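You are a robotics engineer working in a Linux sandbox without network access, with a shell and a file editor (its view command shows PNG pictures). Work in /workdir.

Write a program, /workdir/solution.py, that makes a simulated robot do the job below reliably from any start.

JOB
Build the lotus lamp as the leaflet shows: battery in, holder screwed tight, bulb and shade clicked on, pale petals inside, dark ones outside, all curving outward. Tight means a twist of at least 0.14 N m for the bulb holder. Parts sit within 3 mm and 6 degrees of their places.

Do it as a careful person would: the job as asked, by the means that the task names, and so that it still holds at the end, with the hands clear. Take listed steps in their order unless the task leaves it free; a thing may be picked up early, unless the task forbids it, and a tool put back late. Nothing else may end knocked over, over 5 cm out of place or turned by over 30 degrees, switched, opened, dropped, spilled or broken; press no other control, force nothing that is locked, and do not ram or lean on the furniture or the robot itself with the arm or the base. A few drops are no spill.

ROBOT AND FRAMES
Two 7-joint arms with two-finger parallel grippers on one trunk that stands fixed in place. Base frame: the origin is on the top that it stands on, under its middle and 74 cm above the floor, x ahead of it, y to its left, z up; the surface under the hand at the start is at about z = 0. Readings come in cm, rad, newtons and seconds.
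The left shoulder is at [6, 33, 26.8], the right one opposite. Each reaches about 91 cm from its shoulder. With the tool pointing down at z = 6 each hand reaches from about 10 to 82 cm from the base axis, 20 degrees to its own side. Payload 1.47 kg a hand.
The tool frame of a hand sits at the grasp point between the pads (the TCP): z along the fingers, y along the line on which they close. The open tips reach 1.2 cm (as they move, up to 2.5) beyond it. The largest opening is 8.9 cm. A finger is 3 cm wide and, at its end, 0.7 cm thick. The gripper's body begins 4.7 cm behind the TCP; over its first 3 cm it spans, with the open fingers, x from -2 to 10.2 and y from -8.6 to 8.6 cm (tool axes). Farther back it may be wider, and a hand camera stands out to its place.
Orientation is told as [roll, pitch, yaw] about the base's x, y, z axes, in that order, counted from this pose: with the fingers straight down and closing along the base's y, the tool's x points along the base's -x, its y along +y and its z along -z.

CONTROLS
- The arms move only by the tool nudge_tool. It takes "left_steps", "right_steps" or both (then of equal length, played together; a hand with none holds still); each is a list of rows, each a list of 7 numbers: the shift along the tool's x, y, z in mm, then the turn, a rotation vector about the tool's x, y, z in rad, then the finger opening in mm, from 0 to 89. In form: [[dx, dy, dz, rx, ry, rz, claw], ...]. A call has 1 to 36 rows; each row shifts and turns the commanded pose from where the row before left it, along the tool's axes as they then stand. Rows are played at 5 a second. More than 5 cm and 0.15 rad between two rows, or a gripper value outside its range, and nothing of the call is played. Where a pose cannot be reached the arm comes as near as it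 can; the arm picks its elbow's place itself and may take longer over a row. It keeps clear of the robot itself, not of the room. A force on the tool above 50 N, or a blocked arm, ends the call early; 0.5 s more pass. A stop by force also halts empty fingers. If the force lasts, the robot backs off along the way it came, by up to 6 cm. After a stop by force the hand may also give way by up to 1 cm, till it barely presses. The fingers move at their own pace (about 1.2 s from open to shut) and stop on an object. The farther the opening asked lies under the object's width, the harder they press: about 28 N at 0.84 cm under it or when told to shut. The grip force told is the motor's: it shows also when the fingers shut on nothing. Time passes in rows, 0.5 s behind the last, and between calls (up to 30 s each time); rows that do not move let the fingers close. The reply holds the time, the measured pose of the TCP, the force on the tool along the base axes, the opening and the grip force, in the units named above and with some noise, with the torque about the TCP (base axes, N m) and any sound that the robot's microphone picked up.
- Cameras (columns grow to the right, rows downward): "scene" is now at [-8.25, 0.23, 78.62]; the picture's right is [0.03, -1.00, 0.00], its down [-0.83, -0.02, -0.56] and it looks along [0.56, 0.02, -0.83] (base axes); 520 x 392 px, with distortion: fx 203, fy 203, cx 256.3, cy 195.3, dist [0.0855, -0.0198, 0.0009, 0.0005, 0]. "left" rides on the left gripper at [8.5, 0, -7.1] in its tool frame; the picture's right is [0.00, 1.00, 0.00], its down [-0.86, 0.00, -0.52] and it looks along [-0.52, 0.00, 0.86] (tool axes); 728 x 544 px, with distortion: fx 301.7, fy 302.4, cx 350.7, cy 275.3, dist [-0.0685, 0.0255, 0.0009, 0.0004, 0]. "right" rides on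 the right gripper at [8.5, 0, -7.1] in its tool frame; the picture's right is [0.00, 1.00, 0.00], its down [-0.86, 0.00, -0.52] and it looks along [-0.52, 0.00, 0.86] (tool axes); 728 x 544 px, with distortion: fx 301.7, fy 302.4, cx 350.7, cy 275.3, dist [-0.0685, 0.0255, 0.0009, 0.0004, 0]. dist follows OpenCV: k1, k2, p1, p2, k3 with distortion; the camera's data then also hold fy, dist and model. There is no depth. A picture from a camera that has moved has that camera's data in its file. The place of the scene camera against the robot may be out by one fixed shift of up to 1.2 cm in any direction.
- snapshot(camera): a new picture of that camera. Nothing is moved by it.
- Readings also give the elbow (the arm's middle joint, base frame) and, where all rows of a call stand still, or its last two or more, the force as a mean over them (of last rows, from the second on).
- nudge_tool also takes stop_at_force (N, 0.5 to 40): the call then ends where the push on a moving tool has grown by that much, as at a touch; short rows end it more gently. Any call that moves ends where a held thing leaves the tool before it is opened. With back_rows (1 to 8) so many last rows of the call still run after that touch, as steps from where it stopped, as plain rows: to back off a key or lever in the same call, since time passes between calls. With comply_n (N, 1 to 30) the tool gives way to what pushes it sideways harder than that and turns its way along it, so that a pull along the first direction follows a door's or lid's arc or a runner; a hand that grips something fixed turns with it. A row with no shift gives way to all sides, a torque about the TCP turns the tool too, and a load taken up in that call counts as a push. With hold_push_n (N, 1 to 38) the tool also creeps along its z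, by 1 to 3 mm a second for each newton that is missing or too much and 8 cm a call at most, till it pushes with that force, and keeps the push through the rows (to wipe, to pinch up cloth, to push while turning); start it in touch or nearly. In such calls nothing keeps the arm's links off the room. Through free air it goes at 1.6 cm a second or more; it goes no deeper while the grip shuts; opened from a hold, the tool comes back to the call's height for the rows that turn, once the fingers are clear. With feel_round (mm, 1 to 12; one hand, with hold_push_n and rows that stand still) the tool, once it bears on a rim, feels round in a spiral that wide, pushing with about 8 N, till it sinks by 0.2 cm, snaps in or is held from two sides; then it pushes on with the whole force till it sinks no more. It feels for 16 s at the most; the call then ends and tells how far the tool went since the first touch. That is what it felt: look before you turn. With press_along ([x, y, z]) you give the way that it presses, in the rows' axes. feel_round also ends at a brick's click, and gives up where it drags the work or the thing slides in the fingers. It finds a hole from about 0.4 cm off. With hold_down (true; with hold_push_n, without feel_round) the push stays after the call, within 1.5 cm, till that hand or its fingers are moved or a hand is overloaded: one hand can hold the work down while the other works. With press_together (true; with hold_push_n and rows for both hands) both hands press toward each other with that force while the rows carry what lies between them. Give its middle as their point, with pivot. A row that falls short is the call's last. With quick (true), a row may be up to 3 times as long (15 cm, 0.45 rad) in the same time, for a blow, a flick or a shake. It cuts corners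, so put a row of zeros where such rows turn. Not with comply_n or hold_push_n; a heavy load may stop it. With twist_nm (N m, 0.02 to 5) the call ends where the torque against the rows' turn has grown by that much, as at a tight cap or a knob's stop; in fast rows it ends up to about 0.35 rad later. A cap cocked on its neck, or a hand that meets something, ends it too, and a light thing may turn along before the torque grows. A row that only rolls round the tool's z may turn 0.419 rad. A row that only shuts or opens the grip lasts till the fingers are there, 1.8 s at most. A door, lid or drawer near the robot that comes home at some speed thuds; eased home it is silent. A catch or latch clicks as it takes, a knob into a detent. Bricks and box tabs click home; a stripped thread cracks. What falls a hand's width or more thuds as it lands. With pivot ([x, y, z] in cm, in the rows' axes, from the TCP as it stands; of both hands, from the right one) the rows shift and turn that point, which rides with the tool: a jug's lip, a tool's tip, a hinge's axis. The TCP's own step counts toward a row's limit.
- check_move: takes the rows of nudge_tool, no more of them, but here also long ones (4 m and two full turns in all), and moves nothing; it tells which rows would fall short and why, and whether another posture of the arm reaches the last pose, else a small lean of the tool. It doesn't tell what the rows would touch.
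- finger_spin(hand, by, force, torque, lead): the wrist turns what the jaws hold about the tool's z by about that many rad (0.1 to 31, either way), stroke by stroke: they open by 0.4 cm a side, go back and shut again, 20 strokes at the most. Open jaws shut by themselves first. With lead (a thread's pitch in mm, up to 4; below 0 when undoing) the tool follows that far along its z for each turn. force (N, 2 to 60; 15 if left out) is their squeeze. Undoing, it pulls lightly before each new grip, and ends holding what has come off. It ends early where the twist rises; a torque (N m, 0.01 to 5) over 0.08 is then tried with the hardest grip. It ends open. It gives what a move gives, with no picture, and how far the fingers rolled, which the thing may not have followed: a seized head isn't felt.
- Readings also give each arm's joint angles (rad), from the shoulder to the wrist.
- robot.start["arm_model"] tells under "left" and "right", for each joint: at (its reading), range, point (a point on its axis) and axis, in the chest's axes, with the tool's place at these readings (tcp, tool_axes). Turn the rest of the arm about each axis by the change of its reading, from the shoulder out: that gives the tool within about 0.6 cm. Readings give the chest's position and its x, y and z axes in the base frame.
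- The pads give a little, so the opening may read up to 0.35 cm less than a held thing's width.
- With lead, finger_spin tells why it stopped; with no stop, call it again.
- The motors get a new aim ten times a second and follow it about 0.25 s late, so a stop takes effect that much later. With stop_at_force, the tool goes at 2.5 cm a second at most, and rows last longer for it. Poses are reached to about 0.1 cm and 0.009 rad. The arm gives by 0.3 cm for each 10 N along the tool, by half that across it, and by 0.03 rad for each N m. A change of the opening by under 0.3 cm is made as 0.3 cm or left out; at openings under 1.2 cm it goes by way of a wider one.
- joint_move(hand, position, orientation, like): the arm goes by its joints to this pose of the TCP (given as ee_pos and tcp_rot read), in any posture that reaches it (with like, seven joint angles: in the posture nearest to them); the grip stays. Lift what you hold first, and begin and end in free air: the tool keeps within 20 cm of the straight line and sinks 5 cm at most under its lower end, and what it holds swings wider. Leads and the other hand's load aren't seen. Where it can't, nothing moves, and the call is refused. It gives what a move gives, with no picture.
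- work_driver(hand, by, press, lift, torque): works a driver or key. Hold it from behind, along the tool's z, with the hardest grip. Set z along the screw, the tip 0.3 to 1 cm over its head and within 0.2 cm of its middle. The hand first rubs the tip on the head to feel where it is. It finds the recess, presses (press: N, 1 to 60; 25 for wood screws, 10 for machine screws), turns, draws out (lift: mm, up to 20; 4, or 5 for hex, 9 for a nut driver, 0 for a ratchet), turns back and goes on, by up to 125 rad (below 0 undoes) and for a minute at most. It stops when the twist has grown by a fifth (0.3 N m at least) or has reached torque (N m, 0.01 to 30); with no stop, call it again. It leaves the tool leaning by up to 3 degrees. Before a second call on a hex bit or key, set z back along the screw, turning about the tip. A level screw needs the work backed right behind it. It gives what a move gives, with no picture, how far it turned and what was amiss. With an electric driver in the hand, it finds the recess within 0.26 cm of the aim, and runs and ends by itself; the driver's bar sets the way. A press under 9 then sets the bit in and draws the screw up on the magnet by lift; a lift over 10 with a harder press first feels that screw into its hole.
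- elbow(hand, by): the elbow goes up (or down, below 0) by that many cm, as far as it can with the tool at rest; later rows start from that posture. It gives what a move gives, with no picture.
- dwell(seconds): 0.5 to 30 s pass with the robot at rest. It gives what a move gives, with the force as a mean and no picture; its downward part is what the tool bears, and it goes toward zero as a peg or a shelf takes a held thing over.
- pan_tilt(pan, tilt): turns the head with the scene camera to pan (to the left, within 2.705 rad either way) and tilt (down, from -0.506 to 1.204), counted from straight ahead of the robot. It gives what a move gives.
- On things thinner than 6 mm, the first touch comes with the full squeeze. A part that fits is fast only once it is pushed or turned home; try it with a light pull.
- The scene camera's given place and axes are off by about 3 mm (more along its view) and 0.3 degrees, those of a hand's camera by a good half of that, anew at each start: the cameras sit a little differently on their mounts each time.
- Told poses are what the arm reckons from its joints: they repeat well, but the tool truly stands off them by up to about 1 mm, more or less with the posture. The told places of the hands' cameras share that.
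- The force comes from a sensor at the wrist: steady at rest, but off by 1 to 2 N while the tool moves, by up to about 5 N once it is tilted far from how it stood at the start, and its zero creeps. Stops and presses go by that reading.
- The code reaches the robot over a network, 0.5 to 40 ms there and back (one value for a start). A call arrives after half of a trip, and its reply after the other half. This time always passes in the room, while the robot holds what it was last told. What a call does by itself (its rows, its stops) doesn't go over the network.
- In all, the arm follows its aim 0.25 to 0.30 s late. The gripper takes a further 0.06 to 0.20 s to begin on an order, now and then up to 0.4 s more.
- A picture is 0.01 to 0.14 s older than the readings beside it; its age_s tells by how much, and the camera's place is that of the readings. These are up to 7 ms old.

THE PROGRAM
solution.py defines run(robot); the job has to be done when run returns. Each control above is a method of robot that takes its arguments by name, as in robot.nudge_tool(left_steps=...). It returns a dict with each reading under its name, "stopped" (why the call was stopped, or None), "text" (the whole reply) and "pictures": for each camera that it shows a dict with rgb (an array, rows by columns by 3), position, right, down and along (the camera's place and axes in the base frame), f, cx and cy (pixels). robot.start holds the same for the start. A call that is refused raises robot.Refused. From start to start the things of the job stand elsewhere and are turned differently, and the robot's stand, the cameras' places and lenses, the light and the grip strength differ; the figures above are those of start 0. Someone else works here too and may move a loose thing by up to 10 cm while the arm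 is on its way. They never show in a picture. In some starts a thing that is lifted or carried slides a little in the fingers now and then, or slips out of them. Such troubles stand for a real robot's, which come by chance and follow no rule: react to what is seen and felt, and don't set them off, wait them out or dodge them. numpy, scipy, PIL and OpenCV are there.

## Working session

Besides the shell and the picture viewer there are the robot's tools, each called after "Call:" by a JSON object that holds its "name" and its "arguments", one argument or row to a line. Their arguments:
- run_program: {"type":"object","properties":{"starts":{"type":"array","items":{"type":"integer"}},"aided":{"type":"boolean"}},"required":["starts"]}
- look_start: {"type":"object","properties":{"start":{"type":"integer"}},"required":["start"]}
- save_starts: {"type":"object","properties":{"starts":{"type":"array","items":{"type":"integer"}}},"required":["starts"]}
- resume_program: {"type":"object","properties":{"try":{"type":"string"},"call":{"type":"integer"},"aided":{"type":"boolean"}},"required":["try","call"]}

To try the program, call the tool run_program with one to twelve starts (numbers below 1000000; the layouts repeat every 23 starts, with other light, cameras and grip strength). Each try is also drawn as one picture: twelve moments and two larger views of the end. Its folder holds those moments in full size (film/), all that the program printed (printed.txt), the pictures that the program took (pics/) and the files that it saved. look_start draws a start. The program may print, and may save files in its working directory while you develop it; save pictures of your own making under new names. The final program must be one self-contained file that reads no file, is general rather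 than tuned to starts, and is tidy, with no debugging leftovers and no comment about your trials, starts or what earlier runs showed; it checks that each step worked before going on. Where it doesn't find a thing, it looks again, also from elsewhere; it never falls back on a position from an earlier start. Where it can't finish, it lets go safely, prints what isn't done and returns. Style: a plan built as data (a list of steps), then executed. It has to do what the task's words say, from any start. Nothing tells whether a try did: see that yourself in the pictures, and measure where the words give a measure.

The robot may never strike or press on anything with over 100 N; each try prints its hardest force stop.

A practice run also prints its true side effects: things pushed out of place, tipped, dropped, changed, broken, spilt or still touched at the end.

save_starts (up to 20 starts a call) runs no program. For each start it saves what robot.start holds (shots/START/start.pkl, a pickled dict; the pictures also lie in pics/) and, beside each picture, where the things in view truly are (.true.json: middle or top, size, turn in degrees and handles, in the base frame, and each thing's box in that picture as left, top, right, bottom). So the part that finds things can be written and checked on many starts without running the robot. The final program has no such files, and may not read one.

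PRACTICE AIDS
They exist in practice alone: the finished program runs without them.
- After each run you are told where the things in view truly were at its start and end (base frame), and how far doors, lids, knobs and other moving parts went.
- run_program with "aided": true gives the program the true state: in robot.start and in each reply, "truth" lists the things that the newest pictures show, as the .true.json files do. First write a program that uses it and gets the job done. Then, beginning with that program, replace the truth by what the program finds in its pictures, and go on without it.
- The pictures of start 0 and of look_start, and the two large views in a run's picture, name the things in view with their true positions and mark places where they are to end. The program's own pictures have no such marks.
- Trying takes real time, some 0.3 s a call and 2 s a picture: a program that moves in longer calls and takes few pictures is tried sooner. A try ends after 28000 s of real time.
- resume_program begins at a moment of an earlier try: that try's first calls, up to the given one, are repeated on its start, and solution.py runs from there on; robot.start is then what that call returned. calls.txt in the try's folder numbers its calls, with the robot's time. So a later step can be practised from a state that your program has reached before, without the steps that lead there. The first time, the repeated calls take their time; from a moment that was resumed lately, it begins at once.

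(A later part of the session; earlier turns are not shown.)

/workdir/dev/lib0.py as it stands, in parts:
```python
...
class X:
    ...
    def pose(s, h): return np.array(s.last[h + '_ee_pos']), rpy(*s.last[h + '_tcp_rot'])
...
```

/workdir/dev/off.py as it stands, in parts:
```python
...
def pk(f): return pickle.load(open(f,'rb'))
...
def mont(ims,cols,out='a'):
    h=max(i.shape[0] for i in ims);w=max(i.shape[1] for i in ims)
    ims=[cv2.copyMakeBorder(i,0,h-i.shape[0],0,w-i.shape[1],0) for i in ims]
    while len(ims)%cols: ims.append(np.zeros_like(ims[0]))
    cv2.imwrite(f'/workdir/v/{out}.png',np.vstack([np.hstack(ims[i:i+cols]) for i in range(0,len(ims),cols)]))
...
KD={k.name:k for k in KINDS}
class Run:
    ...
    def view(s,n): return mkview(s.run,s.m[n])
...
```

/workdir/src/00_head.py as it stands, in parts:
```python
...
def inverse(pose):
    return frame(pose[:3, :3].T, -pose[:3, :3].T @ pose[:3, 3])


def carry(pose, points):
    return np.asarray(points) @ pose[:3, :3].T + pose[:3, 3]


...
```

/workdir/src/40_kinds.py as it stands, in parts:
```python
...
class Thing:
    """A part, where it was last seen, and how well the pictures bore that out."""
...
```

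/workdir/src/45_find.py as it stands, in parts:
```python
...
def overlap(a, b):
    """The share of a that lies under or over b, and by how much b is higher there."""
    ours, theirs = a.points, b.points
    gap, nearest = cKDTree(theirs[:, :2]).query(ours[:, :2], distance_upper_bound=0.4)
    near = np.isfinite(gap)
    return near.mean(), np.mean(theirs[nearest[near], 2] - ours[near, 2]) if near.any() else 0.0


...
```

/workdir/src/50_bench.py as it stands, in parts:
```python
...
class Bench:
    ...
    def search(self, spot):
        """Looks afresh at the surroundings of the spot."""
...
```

View /workdir/v/a.png

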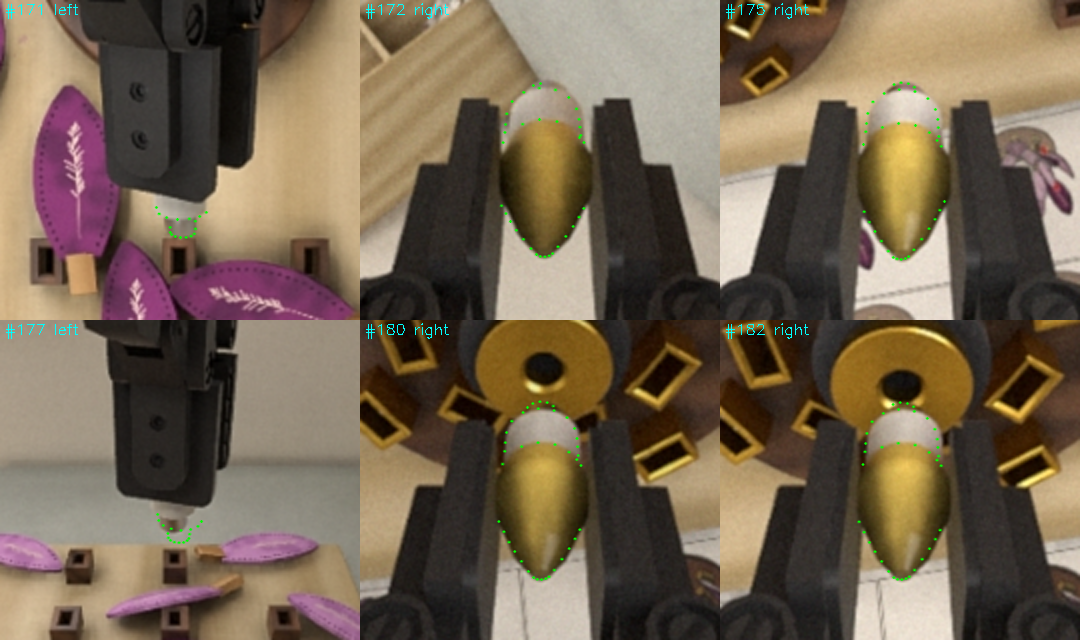

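```bash
cd /workdir && sed -n 189,196p src/45_find.py; cat > dev/t_58.py <<'E'
import glob,re,numpy as np,collections
D=collections.defaultdict(list)
for f in sorted(glob.glob('/workdir/runs/04[2-9]_start*/log.txt')):
    L=open(f).read().split('\n');step=None;fr=False
    for i,l in enumerate(L):
        if '====' in l: step=l.split()[2]
        if 'RES bring' in l: fr=False
        if 'RES feel_round' in l: fr='sank' if 'it sank' in L[i+1] else 'timeout'
        if 'lowered' in l:
            v=np.array(re.search(r'\[([^]]*)\]',l).group(1).split(),float)
            nxt=next((m for m in L[i:] if '====' in m or '!!!!' in m),'')
            D[step].append((round(float(np.hypot(*v[:2])),2),v[2],fr,'!!!!' in nxt and nxt[9:60],f.split('/')[-2]))
for k,v in D.items():
    a=np.array([x[:2] for x in v]);print(k,len(v),np.percentile(a[:,0],[50,90,98]).round(2),np.percentile(a[:,1],[2,50,98]).round(2))
    for x in v:
        if x[0]>0.3 or x[3] or x[2]=='timeout': print('   ',x)
E
python dev/t_58.py
```

```text
        best = foremost([best] + slid, 0.1)
    return Thing(thing.kind, best.pose @ turn(EZ, roll), best.support)


def overlap(a, b):
    """The share of a that lies under or over b, and by how much b is higher there."""
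    ours, theirs = a.points, b.points
    gap, nearest = cKDTree(theirs[:, :2]).query(ours[:, :2], distance_upper_bound=0.4)
battery 28 [0.04 0.12 0.17] [0.46 0.64 0.93]
holder 55 [0.04 0.06 0.08] [0.78 0.98 1.12]
    (0.05, np.float64(0.95), False, 'Misfit the holder does not come tight at its height', '044_start1002')
    (0.02, np.float64(0.81), False, 'Misfit the holder does not come tight at its height', '044_start1002')
    (0.06, np.float64(0.78), False, 'Misfit the holder does not come tight at its height', '044_start1002')
    (0.04, np.float64(1.07), False, 'Misfit the holder does not come tight at its height', '044_start1002')
    (0.04, np.float64(0.89), False, 'Misfit the holder does not come tight at its height', '044_start1002')
    (0.03, np.float64(0.75), False, 'Misfit the holder does not come tight at its height', '044_start1002')
    (0.05, np.float64(1.05), False, 'Misfit the holder does not come tight at its height', '044_start1002')
    (0.02, np.float64(0.95), False, 'Misfit the holder does not come tight at its height', '044_start1002')
    (0.04, np.float64(0.8), False, 'Misfit the holder does not come tight at its height', '044_start1002')
    (0.04, np.float64(1.01), False, 'Misfit the holder does not come tight at its height', '044_start117')
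    (0.03, np.float64(1.05), False, 'Misfit the holder does not come tight at its height', '044_start117')
    (0.04, np.float64(1.04), False, 'Misfit the holder does not come tight at its height', '044_start117')
    (0.02, np.float64(1.02), False, 'Misfit the holder does not come tight at its height', '044_start117')
    (0.04, np.float64(1.03), False, 'Misfit the holder does not come tight at its height', '044_start117')
    (0.11, np.float64(0.99), False, 'Misfit the holder does not come tight at its height', '044_start125')
    (0.05, np.float64(1.01), False, 'Misfit the holder does not come tight at its height', '044_start125')
    (0.07, np.float64(1.11), False, 'Misfit the holder does not come tight at its height', '044_start125')
    (0.07, np.float64(1.07), False, 'Misfit the holder does not come tight at its height', '044_start139')
    (0.06, np.float64(0.89), False, 'Misfit the holder does not come tight at its height', '044_start139')
    (0.05, np.float64(0.78), False, 'Misfit the holder does not come tight at its height', '044_start139')
    (0.02, np.float64(0.97), False, 'Misfit the holder does not come tight at its height', '044_start139')
    (0.01, np.float64(0.83), False, 'Misfit the holder does not come tight at its height', '044_start139')
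    (0.06, np.float64(0.87), False, 'Misfit the holder does not come tight at its height', '044_start139')
    (0.04, np.float64(0.98), False, 'Misfit the holder does not come tight at its height', '044_start139')
    (0.04, np.float64(0.82), False, 'Misfit the holder does not come tight at its height', '044_start139')
    (0.04, np.float64(0.81), False, 'Misfit the holder does not come tight at its height', '044_start139')
    (0.05, np.float64(0.98), False, 'Misfit the holder does not come tight at its height', '044_start139')
    (0.01, np.float64(0.98), False, 'Misfit the holder does not come tight at its height', '044_start139')
bulb 27 [0.08 0.18 0.53] [-0.13  0.09  0.29]
    (0.11, np.float64(0.06), False, 'Changed the bulb does not click ', '044_start125')
    (0.48, np.float64(-0.05), 'sank', False, '045_start245')
    (0.17, np.float64(0.08), 'timeout', 'Misfit the bulb does not click ', '045_start249')
    (0.58, np.float64(-0.22), 'timeout', 'Changed the bulb does not click ', '046_start482')
shade 24 [0.06 0.1  0.11] [-0.04  0.06  0.16]
pale 183 [0.05 0.09 0.17] [-0.08  0.02  0.3 ]
dark 167 [0.05 0.1  0.26] [-0.13  0.03  0.26]
    (0.65, np.float64(-0.13), 'timeout', False, '046_start460')
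    (0.34, np.float64(0.22), 'sank', False, '046_start464')
    (0.35, np.float64(0.16), 'sank', False, '046_start477')
```

```bash
cd /workdir/dev && cat t_st.py t_plan.py; sed -n 192,215p ../src/45_find.py; grep -n "def floor_height" -B22 -A12 ../src/35_base.py; grep -E "====|!!!!|RES drag|put_down|RES pick|RES stock" ../runs/046_start481/log.txt | cut -c1-150
```

```text
"""load a logged state into the fake robot"""
src=open('/workdir/dev/t_plan.py').read().split("V='v'")[0]; exec(src); V=True; G=[]
def state(run,n=None,title=None):
    ss=stream(f'/workdir/runs/{run}/states.pk'); s=ss[-1] if n is None else [s for s in ss if s['n']>=n][0]
    f=Fake(int(run.split('start')[1])%23,False);B=Builder(f);b=B.bench;un=lambda t:t and Thing(KD[t[0]],t[1],t[2])
    b.base=s['base'];b.board=s.get('board',stream(f'/workdir/runs/{run}/states.pk')[0]['base']);b.loose=[un(t) for t in s['loose']];B.done={st:un(s['done'][st.title]) for st in PLAN if st.title in s['done']};b.fitted=list(B.done.values());b.surveyed=b.fresh=True;b.update()
    for a in b.arms:
        _,_,T,op,held,g=s['arms'][a.name];q,c=a.postures([T]);f.set(a.name,q[0][c[0].argmin()],T);B.body.reply=f.r;a.target=T
        a.held,a.grasp=un(held),g and Grasp(**g);a.opening=op;f.r[a.name+'_gripper_width']=op
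    return B,next((st for st in PLAN if st not in B.done),None)
def diagnose(B,st):
    b=B.bench
    for t in b.loose:
        if t.kind is st.kind:
            gp=list(grasp_poses(t,b.floor));gs=rank_grasps(t,b.solids(t),b.floor)
            print(t.kind.name,t.middle,'axis',t.pose[:3,2],'low',t.points[:,2].min().round(2),'poses',len(gp),'ranked',len(gs),'second',sum(g.by_end or next(second_grasps(t.kind,g),None) is not None for g in gs),'covers',len(covering(t,b.loose)))
            if gs: print('   merits',np.round([g.merit for g in gs[:5]],2),'reach',[np.isfinite(a.postures([g.pose for g in gs[:60]])[1].min(1)).sum() for a in b.arms])
import glob,pickle,sys,time
exec(open('/workdir/dev/off.py').read());exec(open('/workdir/dev/fake.py').read().replace('from off import *','').split("if __name__")[0])
KD={k.name:k for k in KINDS}
def layout(r): 
    b,f=pk(f'/workdir/runs/{r}/found.pk');return b,[Thing(KD[n],T,s) for n,T,s in f]
LB=[]
print_upright=lambda *a:LB.pop() if LB else .1
settle=lambda t,*a,**k:Thing(t.kind,t.pose,.8);fit_in_hand=settle;filled=lambda *a:(1,.9)
Bench.follow_base=lambda s,v:True;Bench.surprising=lambda *a:False;Bench.before=lambda s,v,t:v;View.behind=lambda s,t:s;View.balance=lambda s,b:None
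def _stock(s,*a): s.fresh=s.surveyed=True;s.update()
Bench.take_stock=_stock
Arm.holds=property(lambda s:s.held is not None)
def _sq(arm,kind,width): arm.grip(width);return True
Fetcher.squeeze=staticmethod(_sq)
def _spin(s,**k): s.r=dict(s.r,stopped='torque asked');s.t+=80;return s.r
Fake.finger_spin=_spin
_t=Builder.touch
def _touch(s,*a): _t(s,*a);s.body.snaps+=1;return 0
Builder.touch=_touch
_p=Fetcher.pick
def _pick(s,arm,thing,g,path):
    print(f'   pick {arm.name[0]} {thing.kind.name} {thing.middle.round(0)} w{g.width:.1f}/{g.opening:.1f} at {inverse(g.hold)[:3,3].round(1)} tilt {np.arccos(-g.pose[2,2]):.2f} m{g.merit:.2f} t{s.bench.body.robot.t:.0f} cpu{time.process_time():.0f}') if V else 0
    G.append(g.merit);return _p(s,arm,thing,g,path)
Fetcher.pick=_pick
_d=Fetcher.push
def _drag(s,thing):
    got={}
    def search(spot): got['spot']=2*spot-thing.middle
    s.bench.search=search;r=_d(s,thing);del s.bench.search
    print('   drag',thing.kind.name,thing.middle,r,r and got['spot']-thing.middle)
    if r:
        across=thing.pose[:3,0];level=spin(np.cross(across,unit(across*(1,1,0)))*thing.kind.is_petal)
        thing.pose=frame(level,got['spot'])@shift(*-thing.middle)@thing.pose;thing.pose[2,3]-=(thing.points[:,2]-s.bench.floor(thing.points)).min();s.bench.update()
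    return r
Fetcher.push=_drag
V='v' in sys.argv
for r in sys.argv[1:]:
    if r=='v':continue
    LB[:]=[-.1,0,0,0];G=[];c0=time.process_time();n=int(r.split('start')[1]);f=Fake(n%23,False);B=Builder(f);B.bench.base,B.bench.loose=layout(r);B.bench.board=B.bench.base;B.bench.take_stock()
    for st in PLAN:
        if not B.carry_out(st):break
    B.stand_down();print(r,len(B.done),'t',round(f.t),'calls',f.calls,'cpu',round(time.process_time()-c0),'picks',len(G),'worst merits',np.sort(G)[:4])

def overlap(a, b):
    """The share of a that lies under or over b, and by how much b is higher there."""
    ours, theirs = a.points, b.points
    gap, nearest = cKDTree(theirs[:, :2]).query(ours[:, :2], distance_upper_bound=0.4)
    near = np.isfinite(gap)
    return near.mean(), np.mean(theirs[nearest[near], 2] - ours[near, 2]) if near.any() else 0.0


def covering(thing, others):
    """The things that lie on this one."""
    pairs = [(other, *overlap(thing, other)) for other in others
             if other is not thing and np.linalg.norm((other.middle - thing.middle)[:2]) < 13]
    return [other for other, share, rise in pairs if share > 0.02 and 0 < rise < 4]


def standing_petals(views, board):
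    """The petals that stand in the stands."""
    found = []
    for stand, kind, angle in itertools.product(STANDS, (PALE_KIND, DARK_KIND), (0, np.pi)):
        thing = Thing(kind, board @ stand @ turn(EZ, angle) @ shift(z=-1.95))
        near = best_views(views, thing, 5)
        if len(near) > 1 and filled(thing, near)[1] > 0.62:
            fit = settle(thing, near, (5, 3, 2, 2), (0.2, 0.06))
37-def lattice(*ranges):
38-    return np.stack(np.meshgrid(*[np.linspace(*span) for span in ranges], indexing='ij'), -1).reshape(-1, len(ranges))
39-
40-
41-def base_points():
42-    """Points on the lamp's base and its sockets."""
43-    disc = lattice((-9.3, 9.3, 32), (-9.3, 9.3, 32), (2.55, 2.55, 1))
44-    disc = [disc[np.hypot(disc[:, 0], disc[:, 1]) < 9], [9.25 * heading(a) + 2.45 * EZ for a in np.arange(0, 6.28, 0.05)]]
45-    sockets = [carry(pose, lattice((-1.15, 1.15, 5), (-0.74, 0.74, 3), (-1, 0, 2))) for pose in sum(SOCKETS.values(), [])]
46-    return np.concatenate(disc + sockets + [[1.9 * heading(a) + CUP_TOP * EZ for a in np.arange(0, 6.28, 0.3)]])
47-
48-
49-def fixture_points():
50-    """Points on the stands, the leaflet and the window sill, in the board's frame: the one that the base has at first."""
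51-    stands = [carry(pose, lattice((-1.38, 1.38, 6), (-1.02, 1.02, 5), (0, 0, 1))) for pose in STANDS]
52-    ring = [1.2 * heading(a) + (14.4, 21.5, 1.8) for a in np.arange(0, 6.28, 0.3)]
53-    leaflet = [lattice((-15.2 - 0.577 * z, 0, 1), (-21, 21, 57 if z < 8 else 29), (z, 0, 1))
54-               for z in np.r_[0:8:0.7, 8.7:27:1.5]]
55-    sill = lattice((1, 45, 23), (-58, -52.5, 3), (21, 31, 5))
56-    return np.concatenate(stands + [ring, sill] + leaflet)
57-
58-
59:def floor_height(points):
60-    """The height of the board or the table under points in the board's frame; beyond the table there is room below it."""
61-    x, y, _ = points.T
62-    return np.select([x > 22.2, (x > -15.8) & (x < 19.7) & (np.abs(y) < 41.3)], [-2, BOARD_TOP], 0.0)
63-
64-
65-BASE_POINTS, FIXTURES = base_points(), fixture_points()
66-BOARD = np.array([spot for spot in lattice((-14, 19, 23), (-40, 40, 54), (BOARD_TOP, 0, 1)) if np.hypot(*spot[:2]) > 12])
67-ROOM_CORNER = np.array([-62.5, -59.3, 1.0])
68-
69-
70-def find_base(views, yaw=0.0, least=0.3):
71-    """The pose of the lamp's base, found by the pattern of its sockets; None if the views don't show it.
RES stock [42.97  1.94] [1, 1, 1, 1, 8, 8] cpu30 mem245
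RES ==== battery in t49.8 n50 cpu30
RES pick right battery [ 45.03 -11.5    2.61] w3.0/4.4 at[0.   0.   4.37] tilt0.02 m2.12 endTrue
RES ==== holder screwed tight t122.5 n83 cpu33
RES pick right holder [ 37.51 -36.93   3.05] w4.8/6.2 at[0.   0.   3.89] tilt0.01 m2.12 endTrue
RES ==== bulb clicked on t260.8 n138 cpu36
RES pick left dark petal [36.08 38.22  1.72] w1.6/3.0 at[-0.   -2.11  0.74] tilt0.01 m1.83 endFalse
RES put_down {'across': False}
RES stock [34.03 49.96] [0, 0, 1, 1, 8, 8] cpu42 mem245
RES pick left bulb [40.81 39.63  1.86] w1.6/3.0 at[-1.85  0.2   0.26] tilt0.00 m1.92 endFalse
RES ==== shade clicked on t375.5 n219 cpu43
RES pick left shade [49.12 19.74  3.16] w4.5/5.9 at[-1.19 -0.01  5.04] tilt0.30 m1.32 endFalse
RES !!!! Changed the shade seems to have moved 
RES stock [49.12 19.74] [0, 0, 0, 1, 8, 8] cpu61 mem245
RES pick left shade [49.1  19.74  3.19] w4.5/5.9 at[-1.19  0.01  5.06] tilt0.30 m1.32 endFalse
RES !!!! Trouble the shade in the right hand is not to be made out 
RES !!!! Trouble the shade in the right hand is not to be made out 
RES !!!! Trouble the shade in the right hand is not to be made out 
RES put_down {}
RES stock [ 48.01 -12.06] [0, 0, 0, 1, 8, 8] cpu92 mem245
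RES pick right shade [ 48.73 -12.03   4.22] w4.5/5.9 at[-0.    0.    6.33] tilt0.02 m2.12 endTrue
RES ==== pale petal in socket 1 t554.4 n322 cpu94
RES pick right pale petal [32.43 -2.28  1.48] w1.6/3.0 at[-0.    1.48 -0.07] tilt0.03 m2.27 endFalse
RES ==== pale petal in socket 3 t605.8 n360 cpu96
RES pick right pale petal [62.93 -4.39  0.98] w1.6/3.0 at[-0.    1.53 -0.3 ] tilt0.30 m1.94 endFalse
RES ==== pale petal in socket 5 t663.4 n400 cpu100
RES pick right pale petal [ 58.64 -12.02   1.47] w4.4/5.8 at[-0.    3.24  5.75] tilt0.04 m1.74 endFalse
RES ==== pale petal in socket 7 t716.3 n438 cpu102
RES pick right pale petal [ 32.99 -23.     1.55] w1.6/3.0 at[-0.    2.    0.44] tilt0.30 m1.56 endFalse
RES ==== pale petal in socket 2 t767.4 n476 cpu104
RES pick right pale petal [ 61.17 -21.66   1.16] w1.6/3.0 at[-0.    1.13 -0.57] tilt0.04 m2.12 endFalse
RES ==== pale petal in socket 4 t824.4 n515 cpu108
RES pick right pale petal [ 34.97 -29.94   1.46] w1.6/3.0 at[-0.    1.54 -0.08] tilt0.03 m2.22 endFalse
RES ==== pale petal in socket 6 t877.2 n553 cpu110
RES pick right pale petal [ 58.51 -35.5    1.54] w1.6/3.0 at[-0.    1.41 -0.02] tilt0.04 m2.27 endFalse
RES ==== pale petal in socket 8 t929.2 n591 cpu112
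RES pick right pale petal [ 43.11 -21.07   2.01] w4.4/5.8 at[-0.32  2.22  4.24] tilt0.00 m0.34 endFalse
RES !!!! Trouble the pale petal has slipped out of the right hand 
RES stock [ 43.64 -22.37] [0, 0, 0, 0, 1, 8] cpu115 mem245
RES pick right pale petal [ 42.74 -20.93   1.95] w1.8/2.6 at[-0.68  1.14 -0.85] tilt0.00 m0.46 endFalse
RES ==== dark petal in socket 1 t1006.6 n649 cpu117
RES pick right dark petal [44.62 14.11  2.37] w2.0/3.4 at[ 0.65 -1.76  0.77] tilt0.00 m1.64 endFalse
RES !!!! Trouble the dark petal has slipped out of the right hand 
RES stock [38.75 17.04] [0, 0, 0, 0, 0, 8] cpu122 mem245
RES pick right dark petal [42.92 14.69  1.56] w1.6/2.4 at[ 0.   -2.13  0.69] tilt0.01 m1.34 endFalse
RES ==== dark petal in socket 3 t1099.8 n712 cpu125
RES pick left dark petal [56.49  9.07  2.21] w1.9/3.3 at[-0.45 -1.77  0.68] tilt0.00 m1.57 endFalse
RES ==== dark petal in socket 5 t1153.4 n751 cpu127
RES pick left dark petal [52.79 25.91  3.03] w5.7/7.1 at[-0.21  1.25  6.29] tilt0.03 m1.53 endFalse
RES ==== dark petal in socket 7 t1199.5 n789 cpu129
RES pick left dark petal [49.7  43.56  1.32] w1.6/2.4 at[ 0.   -1.37  0.67] tilt0.02 m1.24 endFalse
RES !!!! Changed the dark petal was missed 
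RES stock [49.64 43.85] [0, 0, 0, 0, 0, 5] cpu131 mem245
RES pick left dark petal [49.59 43.87  1.32] w5.4/6.8 at[-0.    1.33  8.96] tilt0.06 m1.38 endFalse
RES ==== dark petal in socket 2 t1271.5 n843 cpu132
RES pick right dark petal [62.72  5.56  1.47] w5.3/6.7 at[-0.   -0.25  5.26] tilt0.02 m0.97 endFalse
RES !!!! Changed the dark petal is not where it was 
RES stock [62.72  5.56] [0, 0, 0, 0, 0, 3] cpu134 mem245
RES pick left dark petal [59.15 46.73  1.11] w1.6/3.0 at[-0.   -2.03  0.99] tilt0.05 m1.98 endFalse
RES put_down {'across': True}
RES stock [ 59.96 -12.06] [0, 0, 0, 0, 0, 3] cpu138 mem245
RES pick right dark petal [ 59.97 -11.86   1.66] w1.6/3.0 at[-0.   -2.16  0.73] tilt0.03 m1.79 endFalse
RES ==== dark petal in socket 4 t1373.0 n916 cpu139
RES pick left dark petal [33.89 50.11  0.77] w1.6/3.0 at[-0.   -2.14  0.71] tilt0.04 m1.81 endFalse
RES ==== dark petal in socket 6 t1424.9 n957 cpu141
RES pick left dark petal [31.13 24.56  1.62] w5.3/6.7 at[ 0.   -0.13  5.24] tilt0.03 m1.01 endFalse
RES ==== dark petal in socket 8 t1479.7 n998 cpu142
RES !!!! Missing no dark petal is to be seen 
RES stock [42.97  1.94] [0, 0, 0, 0, 0, 0] cpu147 mem273
RES !!!! Missing no dark petal is to be seen 
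RES stock [42.97  1.94] [0, 0, 0, 0, 0, 0] cpu154 mem276
RES !!!! Missing no dark petal is to be seen 
RES stock [42.97  1.94] [0, 0, 0, 0, 0, 0] cpu161 mem276
RES !!!! Missing no dark petal is to be seen 
RES stock [42.97  1.94] [0, 0, 0, 0, 0, 0] cpu168 mem276
RES !!!! Missing no dark petal is to be seen 
RES stock [42.97  1.94] [0, 0, 0, 0, 0, 0] cpu174 mem276
RES !!!! Missing no dark petal is to be seen 
```

```bash
cd /workdir/dev && cat > t_59.py <<'E'
from off import *
seen={}
for f in sorted(glob.glob('/workdir/runs/04[0-6]_start*/found.pk'))+sorted(glob.glob('/workdir/runs/03[0-9]_start*/found.pk'))[::-1]:
    run=f.split('/')[-2];n=int(run.split('start')[1])%23
    b,L=pk(f)
    if len(L)==20 and n not in seen: seen[n]=(run,b,[Thing(KD[k],T,s) for k,T,s in L])
print(sorted(seen))
for n,(run,b,L) in sorted(seen.items()):
    for t in L:
        P=carry(inverse(b),t.points);m=P.mean(0)
        if P[:,0].max()>21 and m[0]>15.5:
            touch=[(o.kind.name[:4],round(overlap(t,o)[0],2),round(overlap(t,o)[1],2)) for o in L if o is not t and cKDTree(t.points).query(o.points)[0].min()<0.6]
            print(n,run,t.kind.name,'mean',m,'max x',P[:,0].max().round(1),'share>19.6',(P[:,0]>19.6).mean().round(2),'>22',(P[:,0]>22).mean().round(2),'ax',(b[:3,:3].T@t.pose[:3,2]),'up',t.pose[2,1].round(2),touch)
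E
python t_59.py; cat t_50.py; python t_50.py 046_start481 61,6,1 8 12 16 20
```

```text
[0, 1, 2, 3, 4, 5, 6, 7, 8, 9, 10, 11, 12, 13, 14, 15, 16, 17, 18, 19, 20, 21, 22]
0 046_start460 pale petal mean [17.37  9.79  1.58] max x 21.4 share>19.6 0.15 >22 0.0 ax [-0.54  0.79 -0.29] up 0.96 []
0 046_start460 holder mean [ 19.34 -36.75   3.14] max x 21.7 share>19.6 0.45 >22 0.0 ax [ 0.   -0.01  1.  ] up 0.01 []
1 040_start116 pale petal mean [17.74 -7.46  1.66] max x 21.4 share>19.6 0.18 >22 0.0 ax [-0.49  0.83 -0.28] up 0.96 []
1 040_start116 pale petal mean [ 18.89 -21.76   1.55] max x 21.4 share>19.6 0.33 >22 0.0 ax [ 0.22  0.92 -0.31] up 0.95 []
2 040_start117 pale petal mean [ 19.55 -17.48   1.32] max x 23.0 share>19.6 0.5 >22 0.12 ax [ 0.47 -0.78 -0.41] up 0.89 []
2 040_start117 shade mean [18.17 19.13  3.  ] max x 21.9 share>19.6 0.34 >22 0.0 ax [ 0.96  0.29 -0.03] up 0.17 [('dark', np.float64(0.46), np.float64(2.79))]
3 045_start233 dark petal mean [18.8  30.19  1.43] max x 21.6 share>19.6 0.32 >22 0.0 ax [ 0.12 -0.92  0.37] up -0.93 []
3 045_start233 dark petal mean [19.11 19.54  1.4 ] max x 25.5 share>19.6 0.45 >22 0.23 ax [ 0.93 -0.2   0.3 ] up -0.95 []
3 045_start233 pale petal mean [ 16.87 -22.99   1.38] max x 23.0 share>19.6 0.2 >22 0.06 ax [-0.97  0.12 -0.23] up 0.97 []
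3 045_start233 pale petal mean [ 17.51 -30.4    1.45] max x 22.1 share>19.6 0.25 >22 0.0 ax [ 0.71  0.59 -0.38] up 0.91 []
3 045_start233 shade mean [18.17  5.67  2.97] max x 21.4 share>19.6 0.23 >22 0.0 ax [-0.38  0.92  0.04] up -0.01 []
4 040_start119 dark petal mean [18.77 42.68  0.96] max x 21.7 share>19.6 0.33 >22 0.0 ax [0.22 0.95 0.22] up -0.98 []
4 040_start119 holder mean [ 19.02 -26.58   3.04] max x 21.4 share>19.6 0.39 >22 0.0 ax [ 0.   -0.01  1.  ] up 0.01 []
5 045_start235 dark petal mean [18.83  6.2   1.31] max x 23.7 share>19.6 0.4 >22 0.15 ax [ 0.69 -0.64  0.34] up -0.94 []
5 045_start235 dark petal mean [18.3 43.3  0.8] max x 21.3 share>19.6 0.25 >22 0.0 ax [0.24 0.94 0.26] up -0.97 [('dark', np.float64(0.11), np.float64(0.42))]
6 040_start121 dark petal mean [20.83  8.9   1.02] max x 23.3 share>19.6 0.8 >22 0.22 ax [0.18 0.92 0.35] up -0.85 []
7 046_start467 dark petal mean [16.52 42.8   1.07] max x 21.8 share>19.6 0.17 >22 0.0 ax [0.74 0.62 0.26] up -0.95 []
7 046_start467 shade mean [17.94  8.69  3.16] max x 21.6 share>19.6 0.31 >22 0.0 ax [ 0.99 -0.12  0.01] up -0.01 []
8 046_start468 pale petal mean [18.22 -0.14  1.49] max x 21.5 share>19.6 0.27 >22 0.0 ax [ 0.46 -0.82 -0.33] up 0.94 []
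9 040_start124 dark petal mean [17.46 43.82  0.83] max x 21.6 share>19.6 0.23 >22 0.0 ax [0.57 0.79 0.24] up -0.97 []
10 040_start125 dark petal mean [17.25  2.69  1.33] max x 22.3 share>19.6 0.21 >22 0.01 ax [-0.55 -0.68  0.49] up -0.87 []
10 040_start125 pale petal mean [ 17.71 -19.45   1.5 ] max x 21.7 share>19.6 0.24 >22 0.0 ax [ 0.6  -0.71 -0.36] up 0.92 []
10 040_start125 pale petal mean [ 18.06 -40.03   1.38] max x 22.1 share>19.6 0.26 >22 0.0 ax [-0.55 -0.74 -0.38] up 0.91 []
10 040_start125 shade mean [19.27 20.46  2.97] max x 22.6 share>19.6 0.44 >22 0.05 ax [-0.44 -0.9   0.02] up 0.01 []
11 040_start126 pale petal mean [ 18.   -14.83   1.42] max x 21.4 share>19.6 0.25 >22 0.0 ax [ 0.47  0.81 -0.35] up 0.91 []
13 044_start1002 dark petal mean [18.83  6.77  1.3 ] max x 22.0 share>19.6 0.37 >22 0.0 ax [-0.28 -0.83  0.47] up -0.88 [('batt', np.float64(0.03), np.float64(-0.24))]
13 044_start1002 shade mean [17.66 28.88  3.07] max x 21.2 share>19.6 0.22 >22 0.0 ax [ 0.72  0.69 -0.01] up 0.02 []
14 040_start129 dark petal mean [16.5  22.9   1.94] max x 21.9 share>19.6 0.15 >22 0.0 ax [-0.54  0.65  0.54] up -0.8 [('dark', np.float64(0.26), np.float64(-0.91))]
14 040_start129 pale petal mean [16.38 -9.81  1.61] max x 22.3 share>19.6 0.14 >22 0.02 ax [-0.92 -0.29 -0.27] up 0.94 []
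15 045_start245 pale petal mean [18.4  -9.44  1.36] max x 22.9 share>19.6 0.35 >22 0.07 ax [ 0.71  0.6  -0.37] up 0.93 [('pale', np.float64(0.31), np.float64(0.8)), ('pale', np.float64(0.12), np.float64(0.57))]
15 045_start245 shade mean [18.22 36.37  3.07] max x 21.7 share>19.6 0.28 >22 0.0 ax [ 0.66  0.75 -0.03] up 0.04 [('dark', np.float64(0.05), np.float64(-1.15))]
17 046_start477 pale petal mean [ 19.95 -22.58   1.22] max x 22.1 share>19.6 0.59 >22 0.01 ax [-0.29  0.94 -0.2 ] up 0.91 []
17 046_start477 shade mean [18.87 32.62  3.14] max x 22.3 share>19.6 0.37 >22 0.02 ax [-0.49  0.87  0.01] up -0.02 []
18 046_start478 shade mean [18.37 34.96  3.18] max x 21.7 share>19.6 0.27 >22 0.0 ax [-0.44 -0.9   0.02] up -0.01 []
19 045_start249 pale petal mean [ 18.89 -36.83   1.21] max x 25.0 share>19.6 0.42 >22 0.16 ax [-0.95  0.21 -0.21] up 0.98 [('pale', np.float64(0.01), np.float64(0.93))]
20 040_start135 dark petal mean [21.13  7.8   1.03] max x 23.7 share>19.6 0.85 >22 0.3 ax [ 0.23 -0.92  0.32] up -0.87 [('dark', np.float64(0.02), np.float64(0.4))]
20 040_start135 dark petal mean [20.28 -1.77  1.23] max x 26.6 share>19.6 0.56 >22 0.33 ax [ 0.99 -0.08  0.08] up -1.0 []
20 040_start135 dark petal mean [17.93 18.95  1.7 ] max x 23.3 share>19.6 0.32 >22 0.09 ax [ 0.73 -0.59  0.34] up -0.93 [('dark', np.float64(0.02), np.float64(-0.22)), ('dark', np.float64(0.27), np.float64(0.75))]
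20 040_start135 pale petal mean [ 19.44 -19.54   1.24] max x 25.0 share>19.6 0.49 >22 0.24 ax [ 0.91 -0.06 -0.42] up 0.91 []
21 046_start481 dark petal mean [18.83  3.59  1.44] max x 25.3 share>19.6 0.43 >22 0.22 ax [ 0.93 -0.05  0.35] up -0.94 [('dark', np.float64(0.15), np.float64(0.75))]
21 046_start481 pale petal mean [19.16 -6.39  1.11] max x 24.8 share>19.6 0.44 >22 0.2 ax [ 0.91  0.   -0.41] up 0.91 [('pale', np.float64(0.0), np.float64(-0.03))]
21 046_start481 pale petal mean [ 17.37 -23.66   1.39] max x 22.6 share>19.6 0.25 >22 0.03 ax [ 0.85 -0.37 -0.38] up 0.92 []
22 046_start482 dark petal mean [21.21 22.38  0.76] max x 27.4 share>19.6 0.67 >22 0.41 ax [0.97 0.22 0.13] up -0.98 []
22 046_start482 dark petal mean [15.64 -1.3   1.36] max x 21.8 share>19.6 0.1 >22 0.0 ax [-0.75 -0.49  0.45] up -0.89 [('dark', np.float64(0.12), np.float64(0.65)), ('batt', np.float64(0.02), np.float64(0.65))]
22 046_start482 shade mean [18.54 38.2   3.15] max x 22.1 share>19.6 0.38 >22 0.08 ax [ 1.   -0.02 -0.01] up -0.01 []
from off import *
R=Run(sys.argv[1]);ims=[]
c=np.array(list(map(float,sys.argv[2].split(','))))
for n in map(int,sys.argv[3:]):
    v=R.view(n);im=show(v,[],(150,110),2 if len(sys.argv)<10 else 1,v.project(c));cv2.putText(im,f'#{n} {v.cam}',(4,14),0,.5,(255,255,0),1);ims.append(im)
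mont(ims,3 if len(sys.argv)<10 else 5)
```

```bash
cd /workdir/dev && awk '/==== dark petal in socket 3/,/RES hand_over/' ../runs/046_start481/log.txt | grep -v -E "best_of" | sed 's/q\[[^]]*\]//g' | cut -c1-170; python - <<'E'
from off import *
R=Run('046_start481');print([n for n in R.m if 700<n<760 or n<50])
E
```

```text
RES ==== dark petal in socket 3 t1099.8 n712 cpu125
RES pick left dark petal [56.49  9.07  2.21] w1.9/3.3 at[-0.45 -1.77  0.68] tilt0.00 m1.57 endFalse
#713 t1104.2 joint L [57.29, 15.69, 14.45] [0.0, -0.002, -1.667] F[-0.1, 0.6, 0.0] w8.84 g0.1 T-0.01   
#714 snap left cpu126
RES   pick s0.83 fill0.85 d[-0.15  0.02  0.  ] r[0. 1. 2.] err[-0.06 -0.11  0.01] dtilt0 dyaw-0
RES   pick s0.45 fill0.83 d[-0.07 -0.2  -0.47] r[4. 4. 3.] err[-0.02 -0.34 -0.78] dtilt40 dyaw-177
#715 t1105.8 nudge L [57.3, 15.69, 14.45] [0.0, -0.002, -1.667] F[0.1, 0.6, 0.1] w3.28 g0.0 T-0.01   
#716 t1107.1 nudge L [56.96, 15.82, 7.93] [0.031, 0.0, -1.677] F[0.1, 0.8, 0.0] w3.28 g0.0 T-0.02   
#717 snap left cpu126
RES   pick s0.82 fill0.87 d[0.02 0.04 0.11] r[-0.  0.  0.] err[-0.04 -0.07  0.12] dtilt0 dyaw-0
RES   pick s0.40 fill0.82 d[-0.11 -0.25 -0.37] r[ 1.  6. 12.] err[-0.04 -0.36 -0.58] dtilt37 dyaw-178
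#718 t1108.0 nudge L [57.09, 15.82, 7.09] [0.031, 0.0, -1.677] F[-0.1, 0.8, 0.0] w3.28 g0.0 T-0.01   
#719 t1111.1 nudge L [57.18, 15.79, 3.58] [0.031, 0.0, -1.677] F[0.1, 0.7, -0.1] w3.28 g0.1 T-0.02  {'stop_at_force': 4} 
RES   feel short0.00 F[ 0.1  0.7 -0.1]
#720 t1112.3 nudge L [57.2, 15.8, 3.58] [0.037, 0.0, -1.677] F[-0.1, 0.5, 0.0] w1.72 g5.0 T-0.01   heard: thud
#721 t1113.3 nudge L [57.2, 15.81, 3.57] [0.037, 0.0, -1.677] F[0.0, 0.7, 0.0] w1.72 g12.6 T-0.01   heard: thud
RES   squeeze True w1.72/1.90 g12.6
#722 t1114.6 nudge L [57.19, 15.82, 5.57] [0.037, 0.002, -1.677] F[0.2, 0.8, -0.1] w1.72 g12.1 T-0.01  {'stop_at_force': 7} 
#723 t1115.8 nudge L [57.28, 15.78, 15.36] [0.002, 0.0, -1.67] F[0.1, 0.9, -0.4] w1.72 g12.6 T0.01   
RES hand_over
[4, 6, 8, 12, 14, 16, 18, 20, 22, 24, 26, 28, 30, 32, 35, 37, 40, 42, 44, 46, 48, 702, 704, 712, 714, 717, 726, 729, 736, 737, 740, 742, 751, 754, 757]
```

```bash
cd /workdir/dev && python - <<'E'
from off import *
R=Run('046_start481');ims=[]
for n in (714,717):
    v=R.view(n);im=np.ascontiguousarray(v.rgb[...,::-1]);cv2.putText(im,f'#{n} {v.cam}',(4,14),0,.5,(255,255,0),1);ims.append(im)
    print([ (t['name'],t['centre'],t.get('tilt')) for t in R.m[n]['truth'] if abs(t['centre'][0]-60)<6 and abs(t['centre'][1]-7)<6])
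mont(ims,2)
E
```

```text
[('dark lamp petal', [62.7, 5.4, 1.6], 70), ('dark lamp petal', [56.4, 9.2, 2.2], 67)]
[('dark lamp petal', [62.7, 5.4, 1.6], 70), ('dark lamp petal', [56.4, 9.2, 2.2], 67)]
```

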